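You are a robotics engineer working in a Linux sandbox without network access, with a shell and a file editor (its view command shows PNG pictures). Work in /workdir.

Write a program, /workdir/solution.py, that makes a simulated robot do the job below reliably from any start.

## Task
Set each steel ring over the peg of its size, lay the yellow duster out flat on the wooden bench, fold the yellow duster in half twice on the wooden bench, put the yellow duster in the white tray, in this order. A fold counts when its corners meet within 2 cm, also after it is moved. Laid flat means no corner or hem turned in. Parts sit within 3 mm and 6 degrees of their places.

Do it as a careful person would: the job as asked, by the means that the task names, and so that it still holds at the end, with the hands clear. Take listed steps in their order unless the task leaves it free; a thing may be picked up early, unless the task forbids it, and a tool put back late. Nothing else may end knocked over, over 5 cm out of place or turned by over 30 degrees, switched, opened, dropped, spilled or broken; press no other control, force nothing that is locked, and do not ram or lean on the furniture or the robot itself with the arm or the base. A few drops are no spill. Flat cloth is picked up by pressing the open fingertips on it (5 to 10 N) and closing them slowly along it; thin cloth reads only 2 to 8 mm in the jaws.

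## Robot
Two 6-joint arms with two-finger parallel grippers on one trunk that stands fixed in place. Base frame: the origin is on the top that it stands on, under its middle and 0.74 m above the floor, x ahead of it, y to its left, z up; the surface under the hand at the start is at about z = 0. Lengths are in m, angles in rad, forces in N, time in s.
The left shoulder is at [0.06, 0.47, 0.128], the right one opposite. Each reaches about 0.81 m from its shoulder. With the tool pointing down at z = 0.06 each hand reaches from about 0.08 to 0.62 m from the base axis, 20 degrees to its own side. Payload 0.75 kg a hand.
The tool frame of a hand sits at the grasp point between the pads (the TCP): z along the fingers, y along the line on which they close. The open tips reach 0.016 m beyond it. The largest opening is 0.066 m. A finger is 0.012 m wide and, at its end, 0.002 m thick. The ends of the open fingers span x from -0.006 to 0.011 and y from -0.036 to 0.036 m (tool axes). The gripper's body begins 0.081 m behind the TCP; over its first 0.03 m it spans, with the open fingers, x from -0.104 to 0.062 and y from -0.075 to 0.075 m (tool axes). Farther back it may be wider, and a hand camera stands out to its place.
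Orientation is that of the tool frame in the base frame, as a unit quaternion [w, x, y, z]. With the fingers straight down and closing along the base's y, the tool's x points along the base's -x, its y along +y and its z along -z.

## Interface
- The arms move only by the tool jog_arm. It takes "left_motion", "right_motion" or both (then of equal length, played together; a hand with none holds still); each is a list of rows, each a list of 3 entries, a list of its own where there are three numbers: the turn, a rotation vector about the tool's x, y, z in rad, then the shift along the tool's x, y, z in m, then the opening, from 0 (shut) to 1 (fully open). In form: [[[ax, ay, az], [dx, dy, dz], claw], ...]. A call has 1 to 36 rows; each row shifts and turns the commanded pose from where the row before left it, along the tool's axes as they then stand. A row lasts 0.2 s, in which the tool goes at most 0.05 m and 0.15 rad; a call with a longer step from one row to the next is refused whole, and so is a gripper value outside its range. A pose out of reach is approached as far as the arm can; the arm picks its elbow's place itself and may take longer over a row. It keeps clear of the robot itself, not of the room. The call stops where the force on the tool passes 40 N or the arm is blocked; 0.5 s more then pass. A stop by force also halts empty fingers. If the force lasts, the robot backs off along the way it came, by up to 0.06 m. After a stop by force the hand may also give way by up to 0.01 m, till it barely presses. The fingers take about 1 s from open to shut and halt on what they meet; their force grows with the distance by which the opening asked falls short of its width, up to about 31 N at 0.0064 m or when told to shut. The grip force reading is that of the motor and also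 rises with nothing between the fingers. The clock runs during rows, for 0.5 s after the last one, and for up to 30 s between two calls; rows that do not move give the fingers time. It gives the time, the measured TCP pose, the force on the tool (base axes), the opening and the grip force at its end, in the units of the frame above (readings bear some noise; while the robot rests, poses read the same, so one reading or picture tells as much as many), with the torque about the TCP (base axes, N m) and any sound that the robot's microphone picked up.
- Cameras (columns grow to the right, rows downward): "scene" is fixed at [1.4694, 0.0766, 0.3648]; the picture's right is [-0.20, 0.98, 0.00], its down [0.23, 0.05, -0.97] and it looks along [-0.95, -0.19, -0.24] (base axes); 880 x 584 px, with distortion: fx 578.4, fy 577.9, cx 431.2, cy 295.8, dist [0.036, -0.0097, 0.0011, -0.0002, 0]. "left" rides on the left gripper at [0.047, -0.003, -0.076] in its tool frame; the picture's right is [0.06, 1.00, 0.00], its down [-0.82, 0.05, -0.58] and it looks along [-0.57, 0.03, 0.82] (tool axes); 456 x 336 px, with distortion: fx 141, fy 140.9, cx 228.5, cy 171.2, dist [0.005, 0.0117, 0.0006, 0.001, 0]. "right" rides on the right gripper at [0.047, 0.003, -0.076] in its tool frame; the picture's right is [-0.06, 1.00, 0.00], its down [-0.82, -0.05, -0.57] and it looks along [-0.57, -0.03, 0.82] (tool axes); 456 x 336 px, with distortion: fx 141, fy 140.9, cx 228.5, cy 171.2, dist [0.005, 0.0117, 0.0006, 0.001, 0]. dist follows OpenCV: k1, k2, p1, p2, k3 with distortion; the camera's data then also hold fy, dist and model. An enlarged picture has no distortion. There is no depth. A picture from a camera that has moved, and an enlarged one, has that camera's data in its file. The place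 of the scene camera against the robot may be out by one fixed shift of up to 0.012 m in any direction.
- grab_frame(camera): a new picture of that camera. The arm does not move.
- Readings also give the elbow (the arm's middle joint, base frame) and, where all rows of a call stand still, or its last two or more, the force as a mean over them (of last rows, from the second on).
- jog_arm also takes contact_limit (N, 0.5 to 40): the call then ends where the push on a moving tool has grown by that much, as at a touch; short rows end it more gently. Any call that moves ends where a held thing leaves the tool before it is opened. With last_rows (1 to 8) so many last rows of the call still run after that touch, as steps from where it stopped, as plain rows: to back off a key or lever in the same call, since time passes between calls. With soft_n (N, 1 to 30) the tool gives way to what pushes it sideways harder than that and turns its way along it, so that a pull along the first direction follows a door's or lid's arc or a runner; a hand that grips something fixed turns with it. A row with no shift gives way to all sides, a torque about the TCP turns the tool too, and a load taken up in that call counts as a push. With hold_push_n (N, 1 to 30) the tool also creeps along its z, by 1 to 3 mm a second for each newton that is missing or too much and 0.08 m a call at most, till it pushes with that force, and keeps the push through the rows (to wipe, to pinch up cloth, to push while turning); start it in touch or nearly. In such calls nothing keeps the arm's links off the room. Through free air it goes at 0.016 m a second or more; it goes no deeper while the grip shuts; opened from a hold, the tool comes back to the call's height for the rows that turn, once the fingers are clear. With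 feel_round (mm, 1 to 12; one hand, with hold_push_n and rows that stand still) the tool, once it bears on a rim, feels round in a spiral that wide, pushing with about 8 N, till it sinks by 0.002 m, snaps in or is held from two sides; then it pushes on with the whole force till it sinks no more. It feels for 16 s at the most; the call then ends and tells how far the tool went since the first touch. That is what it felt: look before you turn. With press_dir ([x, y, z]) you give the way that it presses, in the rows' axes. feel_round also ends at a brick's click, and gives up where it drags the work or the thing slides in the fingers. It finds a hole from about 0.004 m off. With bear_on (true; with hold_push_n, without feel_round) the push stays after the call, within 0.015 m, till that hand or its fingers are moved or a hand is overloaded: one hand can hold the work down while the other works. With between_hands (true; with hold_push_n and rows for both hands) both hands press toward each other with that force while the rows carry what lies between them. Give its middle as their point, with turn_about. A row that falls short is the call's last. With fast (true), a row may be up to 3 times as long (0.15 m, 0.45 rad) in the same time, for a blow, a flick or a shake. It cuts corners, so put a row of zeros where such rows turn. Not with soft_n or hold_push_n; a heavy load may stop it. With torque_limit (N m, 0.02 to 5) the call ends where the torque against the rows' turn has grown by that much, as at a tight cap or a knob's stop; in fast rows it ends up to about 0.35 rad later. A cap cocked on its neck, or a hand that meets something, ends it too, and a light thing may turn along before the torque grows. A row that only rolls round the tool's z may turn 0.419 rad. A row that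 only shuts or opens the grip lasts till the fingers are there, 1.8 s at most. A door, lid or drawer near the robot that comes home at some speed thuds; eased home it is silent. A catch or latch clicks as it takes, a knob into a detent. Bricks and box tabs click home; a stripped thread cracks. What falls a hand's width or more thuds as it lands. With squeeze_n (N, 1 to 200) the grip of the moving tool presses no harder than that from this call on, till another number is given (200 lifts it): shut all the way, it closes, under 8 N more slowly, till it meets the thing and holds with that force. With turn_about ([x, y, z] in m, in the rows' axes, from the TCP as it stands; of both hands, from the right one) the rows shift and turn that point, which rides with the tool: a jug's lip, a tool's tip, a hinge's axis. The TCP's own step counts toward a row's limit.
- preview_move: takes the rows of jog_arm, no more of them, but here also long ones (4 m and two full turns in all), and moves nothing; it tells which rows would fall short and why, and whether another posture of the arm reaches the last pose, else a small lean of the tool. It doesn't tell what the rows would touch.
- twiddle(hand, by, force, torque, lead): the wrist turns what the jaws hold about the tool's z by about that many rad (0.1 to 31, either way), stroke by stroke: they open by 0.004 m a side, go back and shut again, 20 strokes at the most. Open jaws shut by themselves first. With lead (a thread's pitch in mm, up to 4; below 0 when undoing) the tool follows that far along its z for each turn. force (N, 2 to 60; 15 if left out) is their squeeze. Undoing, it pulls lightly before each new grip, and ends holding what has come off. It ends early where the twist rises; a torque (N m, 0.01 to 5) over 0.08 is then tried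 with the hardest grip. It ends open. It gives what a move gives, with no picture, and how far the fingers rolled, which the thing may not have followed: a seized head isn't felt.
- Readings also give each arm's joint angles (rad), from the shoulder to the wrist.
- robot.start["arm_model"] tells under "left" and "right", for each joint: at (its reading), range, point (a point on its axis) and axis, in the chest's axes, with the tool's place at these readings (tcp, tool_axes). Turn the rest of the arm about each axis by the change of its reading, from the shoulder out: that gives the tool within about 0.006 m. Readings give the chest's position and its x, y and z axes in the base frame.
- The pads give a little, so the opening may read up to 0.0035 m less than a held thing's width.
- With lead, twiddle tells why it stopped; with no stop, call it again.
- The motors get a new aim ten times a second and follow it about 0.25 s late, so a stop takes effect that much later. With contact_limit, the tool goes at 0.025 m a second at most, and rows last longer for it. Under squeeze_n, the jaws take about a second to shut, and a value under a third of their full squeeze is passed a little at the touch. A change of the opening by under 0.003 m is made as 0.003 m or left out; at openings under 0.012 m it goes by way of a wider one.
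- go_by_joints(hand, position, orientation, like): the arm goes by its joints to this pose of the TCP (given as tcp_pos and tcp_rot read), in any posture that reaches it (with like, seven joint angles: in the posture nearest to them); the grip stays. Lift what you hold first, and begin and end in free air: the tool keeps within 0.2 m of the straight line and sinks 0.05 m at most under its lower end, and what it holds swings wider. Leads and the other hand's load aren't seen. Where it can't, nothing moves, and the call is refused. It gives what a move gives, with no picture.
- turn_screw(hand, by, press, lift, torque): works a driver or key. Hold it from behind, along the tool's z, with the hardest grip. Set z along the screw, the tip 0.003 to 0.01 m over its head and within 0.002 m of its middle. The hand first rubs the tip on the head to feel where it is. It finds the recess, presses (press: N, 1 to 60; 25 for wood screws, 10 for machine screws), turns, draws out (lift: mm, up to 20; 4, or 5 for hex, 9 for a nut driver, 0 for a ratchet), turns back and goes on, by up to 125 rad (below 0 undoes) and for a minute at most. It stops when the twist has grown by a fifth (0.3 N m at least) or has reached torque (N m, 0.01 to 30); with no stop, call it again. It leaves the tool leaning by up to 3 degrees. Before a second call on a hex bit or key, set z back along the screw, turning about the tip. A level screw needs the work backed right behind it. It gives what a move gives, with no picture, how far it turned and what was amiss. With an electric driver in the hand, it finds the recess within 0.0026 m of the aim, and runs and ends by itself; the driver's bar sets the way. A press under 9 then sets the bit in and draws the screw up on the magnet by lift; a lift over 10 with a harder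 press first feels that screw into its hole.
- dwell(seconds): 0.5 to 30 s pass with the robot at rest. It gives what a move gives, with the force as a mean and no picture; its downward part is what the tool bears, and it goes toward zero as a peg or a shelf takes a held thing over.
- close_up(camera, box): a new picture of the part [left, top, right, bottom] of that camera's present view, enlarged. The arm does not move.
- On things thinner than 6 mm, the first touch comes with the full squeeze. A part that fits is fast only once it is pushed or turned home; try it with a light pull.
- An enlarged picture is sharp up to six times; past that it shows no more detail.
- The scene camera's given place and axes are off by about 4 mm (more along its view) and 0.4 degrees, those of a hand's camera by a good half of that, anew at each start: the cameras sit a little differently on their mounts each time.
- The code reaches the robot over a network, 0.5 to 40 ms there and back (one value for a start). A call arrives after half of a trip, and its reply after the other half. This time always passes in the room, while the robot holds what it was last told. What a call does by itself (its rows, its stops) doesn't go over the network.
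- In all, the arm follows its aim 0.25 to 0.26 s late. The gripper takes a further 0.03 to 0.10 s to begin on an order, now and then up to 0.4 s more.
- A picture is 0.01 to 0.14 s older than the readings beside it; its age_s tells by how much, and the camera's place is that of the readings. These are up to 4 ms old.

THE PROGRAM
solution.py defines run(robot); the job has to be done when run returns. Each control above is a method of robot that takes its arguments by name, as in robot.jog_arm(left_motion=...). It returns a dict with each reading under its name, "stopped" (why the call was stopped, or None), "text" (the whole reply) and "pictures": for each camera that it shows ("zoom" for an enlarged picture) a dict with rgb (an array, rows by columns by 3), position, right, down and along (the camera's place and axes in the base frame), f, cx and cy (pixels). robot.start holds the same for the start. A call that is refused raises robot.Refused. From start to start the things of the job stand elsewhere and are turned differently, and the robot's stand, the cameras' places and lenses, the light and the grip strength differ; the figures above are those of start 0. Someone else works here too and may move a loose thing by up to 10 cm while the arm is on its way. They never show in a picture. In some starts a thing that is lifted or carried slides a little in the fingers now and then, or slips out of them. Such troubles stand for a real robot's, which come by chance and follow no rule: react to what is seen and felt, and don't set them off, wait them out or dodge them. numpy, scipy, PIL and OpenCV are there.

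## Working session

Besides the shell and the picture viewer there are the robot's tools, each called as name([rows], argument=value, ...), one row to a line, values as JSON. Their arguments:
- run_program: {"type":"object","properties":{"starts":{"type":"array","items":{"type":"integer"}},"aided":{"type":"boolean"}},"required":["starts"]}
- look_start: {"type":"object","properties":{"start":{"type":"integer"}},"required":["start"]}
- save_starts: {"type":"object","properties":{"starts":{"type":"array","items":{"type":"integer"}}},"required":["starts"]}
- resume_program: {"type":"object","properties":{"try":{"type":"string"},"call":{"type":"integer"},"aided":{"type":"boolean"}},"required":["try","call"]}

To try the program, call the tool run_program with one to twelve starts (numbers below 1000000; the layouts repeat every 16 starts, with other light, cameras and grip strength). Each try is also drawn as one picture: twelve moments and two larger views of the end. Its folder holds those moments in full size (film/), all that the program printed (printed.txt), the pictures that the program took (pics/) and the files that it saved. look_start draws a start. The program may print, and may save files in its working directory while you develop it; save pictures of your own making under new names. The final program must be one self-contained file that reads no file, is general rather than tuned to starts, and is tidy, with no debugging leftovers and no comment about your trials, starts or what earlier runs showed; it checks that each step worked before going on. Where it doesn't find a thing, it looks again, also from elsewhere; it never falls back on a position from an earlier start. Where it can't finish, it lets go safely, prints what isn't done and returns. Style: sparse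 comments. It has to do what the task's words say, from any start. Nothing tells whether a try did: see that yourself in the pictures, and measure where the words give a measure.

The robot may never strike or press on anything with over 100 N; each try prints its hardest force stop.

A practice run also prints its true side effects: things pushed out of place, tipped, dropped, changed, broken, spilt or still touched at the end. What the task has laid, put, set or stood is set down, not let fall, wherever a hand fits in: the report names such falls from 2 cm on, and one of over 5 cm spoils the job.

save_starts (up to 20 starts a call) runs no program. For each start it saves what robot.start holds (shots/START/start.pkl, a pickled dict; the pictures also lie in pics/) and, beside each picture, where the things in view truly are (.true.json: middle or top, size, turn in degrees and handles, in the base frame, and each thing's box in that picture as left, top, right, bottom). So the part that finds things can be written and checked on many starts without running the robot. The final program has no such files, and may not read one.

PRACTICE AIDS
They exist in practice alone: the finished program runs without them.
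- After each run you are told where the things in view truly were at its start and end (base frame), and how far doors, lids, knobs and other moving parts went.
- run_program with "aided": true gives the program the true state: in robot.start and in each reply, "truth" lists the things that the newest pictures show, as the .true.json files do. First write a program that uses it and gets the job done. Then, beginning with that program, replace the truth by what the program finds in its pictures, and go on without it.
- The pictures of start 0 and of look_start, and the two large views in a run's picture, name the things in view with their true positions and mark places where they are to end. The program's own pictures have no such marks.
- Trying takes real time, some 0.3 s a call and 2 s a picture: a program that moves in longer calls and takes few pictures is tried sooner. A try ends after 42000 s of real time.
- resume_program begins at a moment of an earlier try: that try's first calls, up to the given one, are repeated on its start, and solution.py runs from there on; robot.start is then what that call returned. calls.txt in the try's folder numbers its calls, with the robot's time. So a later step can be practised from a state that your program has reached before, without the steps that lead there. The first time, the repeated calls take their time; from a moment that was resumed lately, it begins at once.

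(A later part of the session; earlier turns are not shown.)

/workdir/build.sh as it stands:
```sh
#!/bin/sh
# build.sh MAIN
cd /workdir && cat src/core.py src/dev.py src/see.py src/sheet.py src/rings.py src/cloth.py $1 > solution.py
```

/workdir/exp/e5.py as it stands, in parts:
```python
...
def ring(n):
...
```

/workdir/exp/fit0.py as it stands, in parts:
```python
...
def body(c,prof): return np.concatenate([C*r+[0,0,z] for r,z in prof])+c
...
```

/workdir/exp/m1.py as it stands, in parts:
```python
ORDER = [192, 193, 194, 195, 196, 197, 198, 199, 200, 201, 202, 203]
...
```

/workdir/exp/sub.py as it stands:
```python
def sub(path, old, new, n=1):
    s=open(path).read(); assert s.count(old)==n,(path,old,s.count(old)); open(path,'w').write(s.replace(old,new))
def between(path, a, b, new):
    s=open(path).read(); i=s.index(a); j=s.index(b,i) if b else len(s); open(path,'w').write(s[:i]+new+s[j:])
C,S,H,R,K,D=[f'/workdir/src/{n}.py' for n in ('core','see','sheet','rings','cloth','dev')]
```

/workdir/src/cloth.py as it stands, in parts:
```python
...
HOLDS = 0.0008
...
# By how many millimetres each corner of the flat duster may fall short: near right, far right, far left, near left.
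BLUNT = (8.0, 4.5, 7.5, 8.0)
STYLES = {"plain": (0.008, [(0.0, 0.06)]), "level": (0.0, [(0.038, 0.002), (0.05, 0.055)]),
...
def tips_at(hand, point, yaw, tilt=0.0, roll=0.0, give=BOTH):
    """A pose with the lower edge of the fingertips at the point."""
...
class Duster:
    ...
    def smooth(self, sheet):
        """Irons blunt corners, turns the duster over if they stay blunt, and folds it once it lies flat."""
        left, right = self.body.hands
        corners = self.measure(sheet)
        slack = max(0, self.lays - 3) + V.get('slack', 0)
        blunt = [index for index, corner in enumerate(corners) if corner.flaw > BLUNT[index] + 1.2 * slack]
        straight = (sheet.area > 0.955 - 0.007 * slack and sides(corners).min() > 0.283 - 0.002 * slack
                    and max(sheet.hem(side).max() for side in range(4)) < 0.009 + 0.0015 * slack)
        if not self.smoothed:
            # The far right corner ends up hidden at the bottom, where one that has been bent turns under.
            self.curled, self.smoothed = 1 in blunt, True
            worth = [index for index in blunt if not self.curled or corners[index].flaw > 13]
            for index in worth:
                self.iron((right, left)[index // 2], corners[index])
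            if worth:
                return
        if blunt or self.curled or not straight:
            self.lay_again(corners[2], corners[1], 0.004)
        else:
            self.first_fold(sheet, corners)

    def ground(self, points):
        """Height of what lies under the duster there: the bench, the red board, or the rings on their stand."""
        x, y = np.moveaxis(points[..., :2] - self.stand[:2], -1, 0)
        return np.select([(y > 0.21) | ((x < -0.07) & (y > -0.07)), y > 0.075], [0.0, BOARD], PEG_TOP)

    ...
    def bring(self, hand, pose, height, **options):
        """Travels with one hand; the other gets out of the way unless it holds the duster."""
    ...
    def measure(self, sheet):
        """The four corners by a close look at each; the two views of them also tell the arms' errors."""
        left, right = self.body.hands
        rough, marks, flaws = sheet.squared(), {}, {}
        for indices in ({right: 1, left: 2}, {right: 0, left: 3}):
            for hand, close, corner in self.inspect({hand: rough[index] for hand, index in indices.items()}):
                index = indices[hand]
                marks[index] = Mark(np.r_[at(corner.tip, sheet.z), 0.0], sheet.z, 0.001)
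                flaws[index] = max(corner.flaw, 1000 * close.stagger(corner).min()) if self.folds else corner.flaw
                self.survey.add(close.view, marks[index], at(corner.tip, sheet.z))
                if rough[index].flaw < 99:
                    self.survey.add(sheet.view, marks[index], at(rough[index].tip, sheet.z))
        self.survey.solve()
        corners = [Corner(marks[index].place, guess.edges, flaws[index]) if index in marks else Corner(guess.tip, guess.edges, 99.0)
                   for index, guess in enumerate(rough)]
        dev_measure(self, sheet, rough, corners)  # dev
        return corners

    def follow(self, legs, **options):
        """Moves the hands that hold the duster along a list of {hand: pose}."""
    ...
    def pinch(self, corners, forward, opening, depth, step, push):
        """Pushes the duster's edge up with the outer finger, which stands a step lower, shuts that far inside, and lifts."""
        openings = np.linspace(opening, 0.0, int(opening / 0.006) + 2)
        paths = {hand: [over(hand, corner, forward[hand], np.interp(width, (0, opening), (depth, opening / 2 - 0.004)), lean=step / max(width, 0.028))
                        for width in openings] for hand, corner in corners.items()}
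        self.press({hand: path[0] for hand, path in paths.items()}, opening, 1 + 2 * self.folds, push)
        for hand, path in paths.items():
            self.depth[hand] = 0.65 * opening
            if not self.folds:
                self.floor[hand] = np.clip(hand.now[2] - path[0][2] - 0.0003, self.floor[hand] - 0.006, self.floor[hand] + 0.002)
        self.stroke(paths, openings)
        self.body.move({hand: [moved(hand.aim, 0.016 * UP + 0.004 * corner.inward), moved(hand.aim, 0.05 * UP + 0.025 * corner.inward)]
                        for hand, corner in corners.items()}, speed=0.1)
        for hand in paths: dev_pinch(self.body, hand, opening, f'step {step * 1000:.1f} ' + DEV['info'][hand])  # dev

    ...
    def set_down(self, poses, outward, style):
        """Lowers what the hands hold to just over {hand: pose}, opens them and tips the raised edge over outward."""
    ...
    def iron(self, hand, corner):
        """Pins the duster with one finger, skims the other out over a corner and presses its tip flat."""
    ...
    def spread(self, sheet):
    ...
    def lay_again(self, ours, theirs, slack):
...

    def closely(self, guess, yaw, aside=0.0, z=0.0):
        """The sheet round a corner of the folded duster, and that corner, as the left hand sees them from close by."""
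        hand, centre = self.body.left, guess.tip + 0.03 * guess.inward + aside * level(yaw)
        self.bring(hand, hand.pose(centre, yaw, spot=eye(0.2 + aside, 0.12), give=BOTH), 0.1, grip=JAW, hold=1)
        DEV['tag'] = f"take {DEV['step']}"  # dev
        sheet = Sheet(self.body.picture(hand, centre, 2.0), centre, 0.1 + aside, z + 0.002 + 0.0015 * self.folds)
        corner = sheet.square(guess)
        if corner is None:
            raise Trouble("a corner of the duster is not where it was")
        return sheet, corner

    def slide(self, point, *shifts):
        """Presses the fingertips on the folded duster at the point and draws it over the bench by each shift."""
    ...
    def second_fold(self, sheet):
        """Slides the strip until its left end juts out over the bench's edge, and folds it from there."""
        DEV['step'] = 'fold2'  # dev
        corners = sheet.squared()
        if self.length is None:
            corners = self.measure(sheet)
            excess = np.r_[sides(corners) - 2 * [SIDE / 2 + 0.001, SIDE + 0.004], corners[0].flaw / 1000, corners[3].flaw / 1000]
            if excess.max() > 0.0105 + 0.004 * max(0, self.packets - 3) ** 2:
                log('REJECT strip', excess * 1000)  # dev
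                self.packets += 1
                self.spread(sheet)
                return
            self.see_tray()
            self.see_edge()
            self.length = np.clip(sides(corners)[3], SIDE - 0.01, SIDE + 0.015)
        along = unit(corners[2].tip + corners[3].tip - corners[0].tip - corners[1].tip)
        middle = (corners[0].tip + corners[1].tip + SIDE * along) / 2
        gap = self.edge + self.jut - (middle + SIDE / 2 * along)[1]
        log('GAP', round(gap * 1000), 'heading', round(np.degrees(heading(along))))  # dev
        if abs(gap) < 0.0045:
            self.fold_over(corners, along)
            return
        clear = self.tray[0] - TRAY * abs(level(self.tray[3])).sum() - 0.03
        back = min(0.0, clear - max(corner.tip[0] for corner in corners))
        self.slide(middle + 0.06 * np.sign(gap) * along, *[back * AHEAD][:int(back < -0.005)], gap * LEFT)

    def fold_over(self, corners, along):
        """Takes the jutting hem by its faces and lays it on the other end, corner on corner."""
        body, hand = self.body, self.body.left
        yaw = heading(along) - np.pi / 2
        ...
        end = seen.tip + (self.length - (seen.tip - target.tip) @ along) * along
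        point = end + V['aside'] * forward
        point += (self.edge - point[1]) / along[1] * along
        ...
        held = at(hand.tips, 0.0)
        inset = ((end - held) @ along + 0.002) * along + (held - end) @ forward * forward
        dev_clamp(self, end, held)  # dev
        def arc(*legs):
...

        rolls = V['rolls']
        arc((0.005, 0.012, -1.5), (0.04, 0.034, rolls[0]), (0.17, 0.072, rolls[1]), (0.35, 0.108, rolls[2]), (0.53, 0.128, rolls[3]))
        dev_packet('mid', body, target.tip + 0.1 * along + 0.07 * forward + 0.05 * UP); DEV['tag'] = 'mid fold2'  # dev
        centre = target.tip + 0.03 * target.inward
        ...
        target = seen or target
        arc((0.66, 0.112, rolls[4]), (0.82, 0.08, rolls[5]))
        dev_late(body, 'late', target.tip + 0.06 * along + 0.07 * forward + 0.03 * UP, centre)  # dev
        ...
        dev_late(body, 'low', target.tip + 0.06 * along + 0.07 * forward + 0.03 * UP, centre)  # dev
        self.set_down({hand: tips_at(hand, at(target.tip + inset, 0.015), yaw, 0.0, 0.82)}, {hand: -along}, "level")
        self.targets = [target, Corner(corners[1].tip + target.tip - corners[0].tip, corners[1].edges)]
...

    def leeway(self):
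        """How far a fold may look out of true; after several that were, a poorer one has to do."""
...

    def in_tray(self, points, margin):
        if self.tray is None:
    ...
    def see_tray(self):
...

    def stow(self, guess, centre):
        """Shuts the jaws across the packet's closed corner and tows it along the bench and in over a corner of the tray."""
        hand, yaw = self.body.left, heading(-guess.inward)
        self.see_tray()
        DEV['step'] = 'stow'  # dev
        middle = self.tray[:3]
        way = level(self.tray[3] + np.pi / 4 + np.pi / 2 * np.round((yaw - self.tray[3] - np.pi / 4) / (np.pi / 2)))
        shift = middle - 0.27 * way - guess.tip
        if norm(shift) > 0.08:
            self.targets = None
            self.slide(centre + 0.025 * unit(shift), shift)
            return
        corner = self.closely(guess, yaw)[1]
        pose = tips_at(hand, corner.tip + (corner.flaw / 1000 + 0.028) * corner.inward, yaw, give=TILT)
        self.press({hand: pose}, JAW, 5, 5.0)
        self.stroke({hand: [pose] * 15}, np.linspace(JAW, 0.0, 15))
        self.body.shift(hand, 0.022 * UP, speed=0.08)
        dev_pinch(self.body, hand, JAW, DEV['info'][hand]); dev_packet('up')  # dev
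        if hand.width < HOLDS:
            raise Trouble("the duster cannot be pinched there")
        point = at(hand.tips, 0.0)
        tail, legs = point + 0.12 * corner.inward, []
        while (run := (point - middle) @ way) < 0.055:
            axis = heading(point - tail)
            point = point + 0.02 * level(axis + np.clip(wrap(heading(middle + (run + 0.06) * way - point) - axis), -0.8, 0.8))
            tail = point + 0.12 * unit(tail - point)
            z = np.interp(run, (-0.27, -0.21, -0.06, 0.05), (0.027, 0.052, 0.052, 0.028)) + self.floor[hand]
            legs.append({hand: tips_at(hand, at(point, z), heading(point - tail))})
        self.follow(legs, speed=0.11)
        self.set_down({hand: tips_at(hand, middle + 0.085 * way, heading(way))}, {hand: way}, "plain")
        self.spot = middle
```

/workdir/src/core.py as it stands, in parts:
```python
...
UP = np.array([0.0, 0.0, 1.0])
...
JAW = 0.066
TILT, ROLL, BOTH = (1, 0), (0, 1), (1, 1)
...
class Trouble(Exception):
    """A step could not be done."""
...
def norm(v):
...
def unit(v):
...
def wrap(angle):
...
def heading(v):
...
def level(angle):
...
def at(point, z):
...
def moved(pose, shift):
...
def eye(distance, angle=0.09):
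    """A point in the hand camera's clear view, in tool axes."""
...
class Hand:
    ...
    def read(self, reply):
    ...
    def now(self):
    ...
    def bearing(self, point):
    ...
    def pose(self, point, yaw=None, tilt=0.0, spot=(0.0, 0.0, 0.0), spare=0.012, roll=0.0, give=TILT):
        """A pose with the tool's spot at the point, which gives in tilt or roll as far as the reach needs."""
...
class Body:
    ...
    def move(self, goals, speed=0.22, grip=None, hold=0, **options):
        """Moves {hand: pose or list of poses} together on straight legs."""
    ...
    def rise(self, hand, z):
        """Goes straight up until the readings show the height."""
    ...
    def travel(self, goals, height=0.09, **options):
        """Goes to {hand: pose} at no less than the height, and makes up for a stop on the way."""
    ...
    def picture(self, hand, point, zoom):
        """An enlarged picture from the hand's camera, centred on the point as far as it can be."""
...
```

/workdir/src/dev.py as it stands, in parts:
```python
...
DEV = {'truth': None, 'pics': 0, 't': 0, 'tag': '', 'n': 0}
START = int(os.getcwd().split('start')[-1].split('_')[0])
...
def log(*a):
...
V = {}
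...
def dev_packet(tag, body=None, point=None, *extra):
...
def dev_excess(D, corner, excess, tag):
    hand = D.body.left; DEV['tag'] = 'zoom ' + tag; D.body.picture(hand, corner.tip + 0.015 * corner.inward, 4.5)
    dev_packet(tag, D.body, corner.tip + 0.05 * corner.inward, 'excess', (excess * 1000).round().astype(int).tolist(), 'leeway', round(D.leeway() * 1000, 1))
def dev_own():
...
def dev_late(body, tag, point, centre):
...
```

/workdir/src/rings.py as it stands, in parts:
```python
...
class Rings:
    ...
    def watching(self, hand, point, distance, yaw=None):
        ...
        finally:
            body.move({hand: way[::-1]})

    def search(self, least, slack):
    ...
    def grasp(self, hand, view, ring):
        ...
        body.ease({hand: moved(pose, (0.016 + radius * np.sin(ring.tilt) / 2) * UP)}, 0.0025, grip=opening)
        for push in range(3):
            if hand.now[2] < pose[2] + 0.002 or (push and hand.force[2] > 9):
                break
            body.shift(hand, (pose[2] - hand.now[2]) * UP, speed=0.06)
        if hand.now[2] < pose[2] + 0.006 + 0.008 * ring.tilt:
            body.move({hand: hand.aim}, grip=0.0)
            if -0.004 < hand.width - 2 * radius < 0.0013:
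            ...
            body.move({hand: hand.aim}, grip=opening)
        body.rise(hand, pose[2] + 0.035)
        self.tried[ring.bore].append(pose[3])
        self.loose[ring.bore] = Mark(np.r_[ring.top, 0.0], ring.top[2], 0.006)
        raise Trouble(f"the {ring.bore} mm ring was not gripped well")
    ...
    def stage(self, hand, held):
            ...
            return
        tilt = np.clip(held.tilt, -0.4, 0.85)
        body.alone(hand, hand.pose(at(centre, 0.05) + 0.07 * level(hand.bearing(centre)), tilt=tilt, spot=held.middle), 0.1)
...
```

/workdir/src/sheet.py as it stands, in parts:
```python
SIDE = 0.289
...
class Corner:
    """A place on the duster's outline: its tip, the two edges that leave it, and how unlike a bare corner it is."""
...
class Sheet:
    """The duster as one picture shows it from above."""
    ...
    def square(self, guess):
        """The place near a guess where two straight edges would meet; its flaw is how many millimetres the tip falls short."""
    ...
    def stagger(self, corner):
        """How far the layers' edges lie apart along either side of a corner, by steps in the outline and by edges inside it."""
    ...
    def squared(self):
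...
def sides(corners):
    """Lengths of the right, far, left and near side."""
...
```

```bash
cd /workdir && cat > /tmp/ed.py <<'EOF'
exec(open('/workdir/exp/sub.py').read())
# rings
sub(R, "            body.move({hand: way[::-1]})\n", "            body.move({hand: way[1]})\n            body.travel({hand: way[0]})\n")
sub(R, """        for push in range(3):
            if hand.now[2] < pose[2] + 0.002 or (push and hand.force[2] > 9):
                break
""", """        centred = norm((hand.now - pose)[:2]) < 0.004 + 0.001 * len(self.tried[ring.bore])
        for push in range(3 * centred):
            if hand.now[2] < pose[2] + 0.002 or (push and hand.force[2] > 9):
                break
""")
sub(R, "        if hand.now[2] < pose[2] + 0.006 + 0.008 * ring.tilt:\n", "        if centred and hand.now[2] < pose[2] + 0.006 + 0.008 * ring.tilt:\n")
sub(R, "        body.rise(hand, pose[2] + 0.035)\n", "        body.rise(hand, pose[2] + 0.035)\n        hand.adrift = True\n")
sub(R, "np.clip(held.tilt, -0.4, 0.85)", "np.clip(held.tilt, -0.4, 0.5)")
# cloth
sub(K, "BLUNT = (8.0, 4.5, 7.5, 8.0)", "BLUNT = (9.0, 5.0, 7.5, 9.0)")
sub(K, "slack = max(0, self.lays - 3) + V.get('slack', 0)", "slack = max(0, self.lays - 3)")
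sub(K, """        if blunt or self.curled or not straight:
            self.lay_again(corners[2], corners[1], 0.004)
""", """        if blunt or self.curled or not straight or self.aslant(corners[2]) > 8 + 1.2 * slack:
            self.lay_again(corners[2], corners[1], 0.004)
""")
sub(K, '''    def ground(self, points):
''', '''    def aslant(self, corner):
        """A corner's flaw as seen at a slant from outside, where a raised tip shows as a blunt one."""
        DEV['step'] = 'aslant'  # dev
        flaw = self.closely(corner, heading(corner.inward), 0.7)[1].flaw
        dev_aslant(corner, flaw)  # dev
        return flaw

    def ground(self, points):
''')
sub(K, "max(corner.flaw, 1000 * close.stagger(corner).min())", "max(corner.flaw, 600 * norm(close.stagger(corner)))")
sub(K, """        self.body.move({hand: [moved(hand.aim, 0.016 * UP + 0.004 * corner.inward), moved(hand.aim, 0.05 * UP + 0.025 * corner.inward)]
                        for hand, corner in corners.items()}, speed=0.1)
""", """        lift = ((0.018, 0.002),) if self.folds else ((0.016, 0.004), (0.05, 0.025))
        self.body.move({hand: [moved(hand.aim, rise * UP + run * corner.inward) for rise, run in lift]
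                        for hand, corner in corners.items()}, speed=0.1)
""")
between(K, "    def closely(self", "        corner = sheet.square(guess)\n        if corner is None:", '''    def closely(self, guess, yaw, tilt=0.0, z=0.0):
        """The sheet round a corner, and that corner, as the left hand sees them from close by."""
        hand, centre = self.body.left, guess.tip + 0.03 * guess.inward
        self.bring(hand, hand.pose(centre, yaw, tilt, eye(0.2, 0.12), give=BOTH), 0.1, grip=JAW, hold=1)
        DEV['tag'] = f"take {DEV['step']}"  # dev
        sheet = Sheet(self.body.picture(hand, centre, 2.0), centre, 0.1, z + 0.002 + 0.0015 * self.folds)
''')
sub(K, "if excess.max() > 0.0105 + 0.004 * max(0, self.packets - 3) ** 2:", "if excess.max() > self.leeway(0.0105):")
sub(K, "point = end + V['aside'] * forward", "point = end + 0.06 * forward")
sub(K, "((end - held) @ along + 0.002) * along", "((end - held) @ along - 0.001) * along")
between(K, "        rolls = V['rolls']\n", "        dev_packet('mid'", "        arc((0.005, 0.012, -1.5), (0.04, 0.034, -1.35), (0.17, 0.072, -1.1), (0.35, 0.108, -0.85), (0.53, 0.128, -0.6))\n")
between(K, "        arc((0.66, 0.112, rolls[4])", "        self.set_down({hand: tips_at(hand, at(target.tip + inset, 0.015)", "        arc((0.66, 0.112, -0.4), (0.82, 0.08, -0.05), (0.92, 0.05, 0.35))\n        dev_late(body, 'low', target.tip + 0.06 * along + 0.07 * forward + 0.03 * UP, centre)  # dev\n")
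between(K, "    def leeway(self):", "    def in_tray(", '''    def leeway(self, limit):
        """How far a fold may look out of true; after several that were, a poorer one has to do."""
        return limit * (1 + 0.4 * max(0, self.packets - 3) ** 2)

    def tidy(self, sheet):
        """Smooths the packet's open corner, and stows it if its corners meet; else it has to be folded anew."""
        hand, corners = self.body.left, sheet.squared()
        DEV['step'] = 'tidy'  # dev
        close, corner = self.closely(corners[0], hand.bearing(corners[0].tip))
        gaps = [norm(close.stagger(corner)), corner.flaw / 500, sides(corners).max() - SIDE / 2]
        if self.targets:
            beyond = [(target.tip - seen.tip) @ target.edges.T for target, seen in zip(self.targets, (corner, corners[1]))]
            gaps += [norm(np.maximum(beyond[0], 0)), beyond[1].max()]
        dev_excess(self, corner, np.array(gaps), 'slid' if not self.targets else 'ironed' if self.smoothed else 'laid')  # dev
        if not self.smoothed:
            self.smoothed = True
            self.iron(hand, corner)
        elif max(gaps) < self.leeway(V.get('bench', 0.0165)):
            self.stow(corners[2], sheet.middle)
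        else:
            log('REJECT packet')  # dev
            self.spread(sheet)

    def check(self, sheet):
        """Done if the packet lies within the tray and its corners still meet."""
        self.see_tray()
        DEV['step'] = 'check'  # dev
        guess = sheet.squared()[0]
        close, corner = self.closely(guess, self.body.left.bearing(guess.tip), z=0.003)
        gaps = [norm(close.stagger(corner)), corner.flaw / 500]
        dev_excess(self, corner, np.array(gaps), 'stowed')  # dev
        self.done = self.in_tray(sheet.outline, 0.008).all() and max(gaps) < self.leeway(0.0175)
        if not self.done:
            log('REJECT tray')  # dev
            self.spread(sheet)

''')
between(K, "    def stow(self", None, '''    def stow(self, guess, centre):
        """Pinches the packet's closed corner and tows it along the bench and in over a corner of the tray."""
        hand, yaw = self.body.left, heading(-guess.inward)
        self.see_tray()
        DEV['step'] = 'stow'  # dev
        middle = self.tray[:3]
        way = level(self.tray[3] + np.pi / 4 + np.pi / 2 * np.round((yaw - self.tray[3] - np.pi / 4) / (np.pi / 2)))
        shift = middle - 0.27 * way - guess.tip
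        if norm(shift) > 0.08:
            self.targets = None
            self.slide(centre + 0.025 * unit(shift), shift)
            return
        corner = self.closely(guess, yaw - np.pi / 2)[1]
        corner = Corner(corner.tip + corner.flaw / 1000 * corner.inward, corner.edges)
        opening = V['opening'] + 0.006 * self.failures
        self.pinch({hand: corner}, {hand: level(yaw - np.pi / 2)}, opening, opening - 0.004, 0.003, 7.0)
        dev_packet('up', self.body, hand.tips + 0.06 * corner.inward)  # dev
        if hand.width < HOLDS:
            raise Trouble("the duster cannot be pinched there")
        point = at(hand.tips, 0.0)
        tail, legs = point + 0.12 * corner.inward, []
        while (run := (point - middle) @ way) < 0.04:
            axis = heading(point - tail)
            point = point + 0.02 * level(axis + np.clip(wrap(heading(middle + (run + 0.06) * way - point) - axis), -0.8, 0.8))
            tail = point + 0.12 * unit(tail - point)
            z = np.interp(run, (-0.27, -0.21, -0.07, 0.04), (0.027, 0.052, 0.052, 0.03)) + self.floor[hand]
            legs.append({hand: tips_at(hand, at(point, z), heading(point - tail) - np.pi / 2)})
        self.follow(legs, speed=0.11)
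        self.set_down({hand: tips_at(hand, at(middle + 0.072 * way, V['base']), heading(way) - np.pi / 2)}, {hand: way}, V['style'])
        self.spot = middle
''')
sub(D, "'leeway', round(D.leeway() * 1000, 1))", "'leeway', round(D.leeway(16.5), 1))")
open(D,'a').write('''def dev_aslant(corner, flaw):
    o = dev_own(); log('ASLANT', round(flaw, 1), 'from above', round(corner.flaw, 1), 'z', round(o[norm(o - corner.tip).argmin(), 2] * 1000))
''')
M='/workdir/exp/m1.py'
between(M, "ORDER", "def run", '''ORDER = [204, 205, 206, 207, 208, 209, 210, 211, 213, 217, 218, 219]
def variant():
    i = ORDER.index(START) if START in ORDER else 0
    V.update(opening=(0.04, 0.05)[i % 2], bench=0.03, **(dict(style='plain', base=0.003), dict(style='topple', base=0.006))[i // 2 % 2])
    log('V', V)
''')
EOF
python3 /tmp/ed.py && sh build.sh exp/m1.py && (python3 exp/mock.py 204 & python3 exp/mock.py 217; wait) && grep -E "TROUBLE|Traceback|ASLANT|PINCH|DONE|PACKET|REJECT" /tmp/mock/000_start204/log.txt | cut -c1-200
```

```text
217 time 420 calls 397 pics 139 cpu 18 rings 6 cloth state 7
204 time 426 calls 405 pics 143 cpu 19 rings 6 cloth state 7
PINCH first left 36 step 1.3 off [-0. -0.  2.] roll -0/36 tilt 0.00 F 12.0 w 3.5 OK
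PINCH trail right 33 step 1.3 off [-0. -0.  2.] roll -0/39 tilt 0.00 F 12.0 w 3.5 OK
PINCH apex left 33 step 1.3 off [-0.  -0.   2.7] roll -0/-39 tilt 0.00 F 12.0 w 3.5 OK
PINCH pair left 33 step 1.3 off [-0.  -0.   3.4] roll -0/-39 tilt 0.00 F 12.0 w 3.5 OK
PINCH pair right 33 step 1.3 off [-0.  -0.   2.7] roll -0/39 tilt 0.00 F 12.0 w 3.5 OK
ASLANT 0.9 from above 0.9 z 1
PINCH fold1 left 45 off [0.  0.  4.1] roll -0/-6 tilt 0.00 F 12.0 w 3.5 OK
PINCH fold1 right 45 off [0.  0.  3.4] roll -0/4 tilt 0.00 F 12.0 w 3.5 OK
PINCH fold2 left 60 held [ 60.  -18.8   0. ] w 3.5 OK
PACKET fold2 mid own [[488, -7, 1], [443, 93, 1], [465, 134, 1], [634, 114, 1]] spread 192 open 0.26 top 0.057
PACKET fold2 low own [[488, -7, 1], [443, 93, 1], [465, 134, 1], [634, 114, 1]] spread 192 open 0.26 top 0.057
PACKET tidy laid own [[488, -7, 1], [443, 93, 1], [465, 134, 1], [634, 114, 1]] spread 192 open 0.26 top 0.057 excess [1, 2, 0, 0, -2] leeway 16.5
PACKET tidy ironed own [[488, -7, 1], [443, 93, 1], [465, 134, 1], [634, 114, 1]] spread 192 open 0.26 top 0.057 excess [1, 4, -1, 1, -2] leeway 16.5
PACKET tidy slid own [[488, -7, 1], [443, 93, 1], [465, 134, 1], [634, 114, 1]] spread 192 open 0.26 top 0.057 excess [2, 1, -1] leeway 16.5
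PINCH stow left 40 step 3.0 off [-0.  -0.   2.9] roll -0/-75 tilt 0.00 F 12.0 w 3.5 OK
PACKET stow up own [[488, -7, 1], [443, 93, 1], [465, 134, 1], [634, 114, 1]] spread 192 open 0.26 top 0.057
PACKET check stowed own [[488, -7, 1], [443, 93, 1], [465, 134, 1], [634, 114, 1]] spread 192 open 0.26 top 0.057 excess [2, 2] leeway 16.5
DONE True 425.79999999999956
```

```bash
cd /workdir && for f in core see sheet rings cloth dev; do cp src/$f.py src/${f}_v12.py; done
```

```text
(no output)
```

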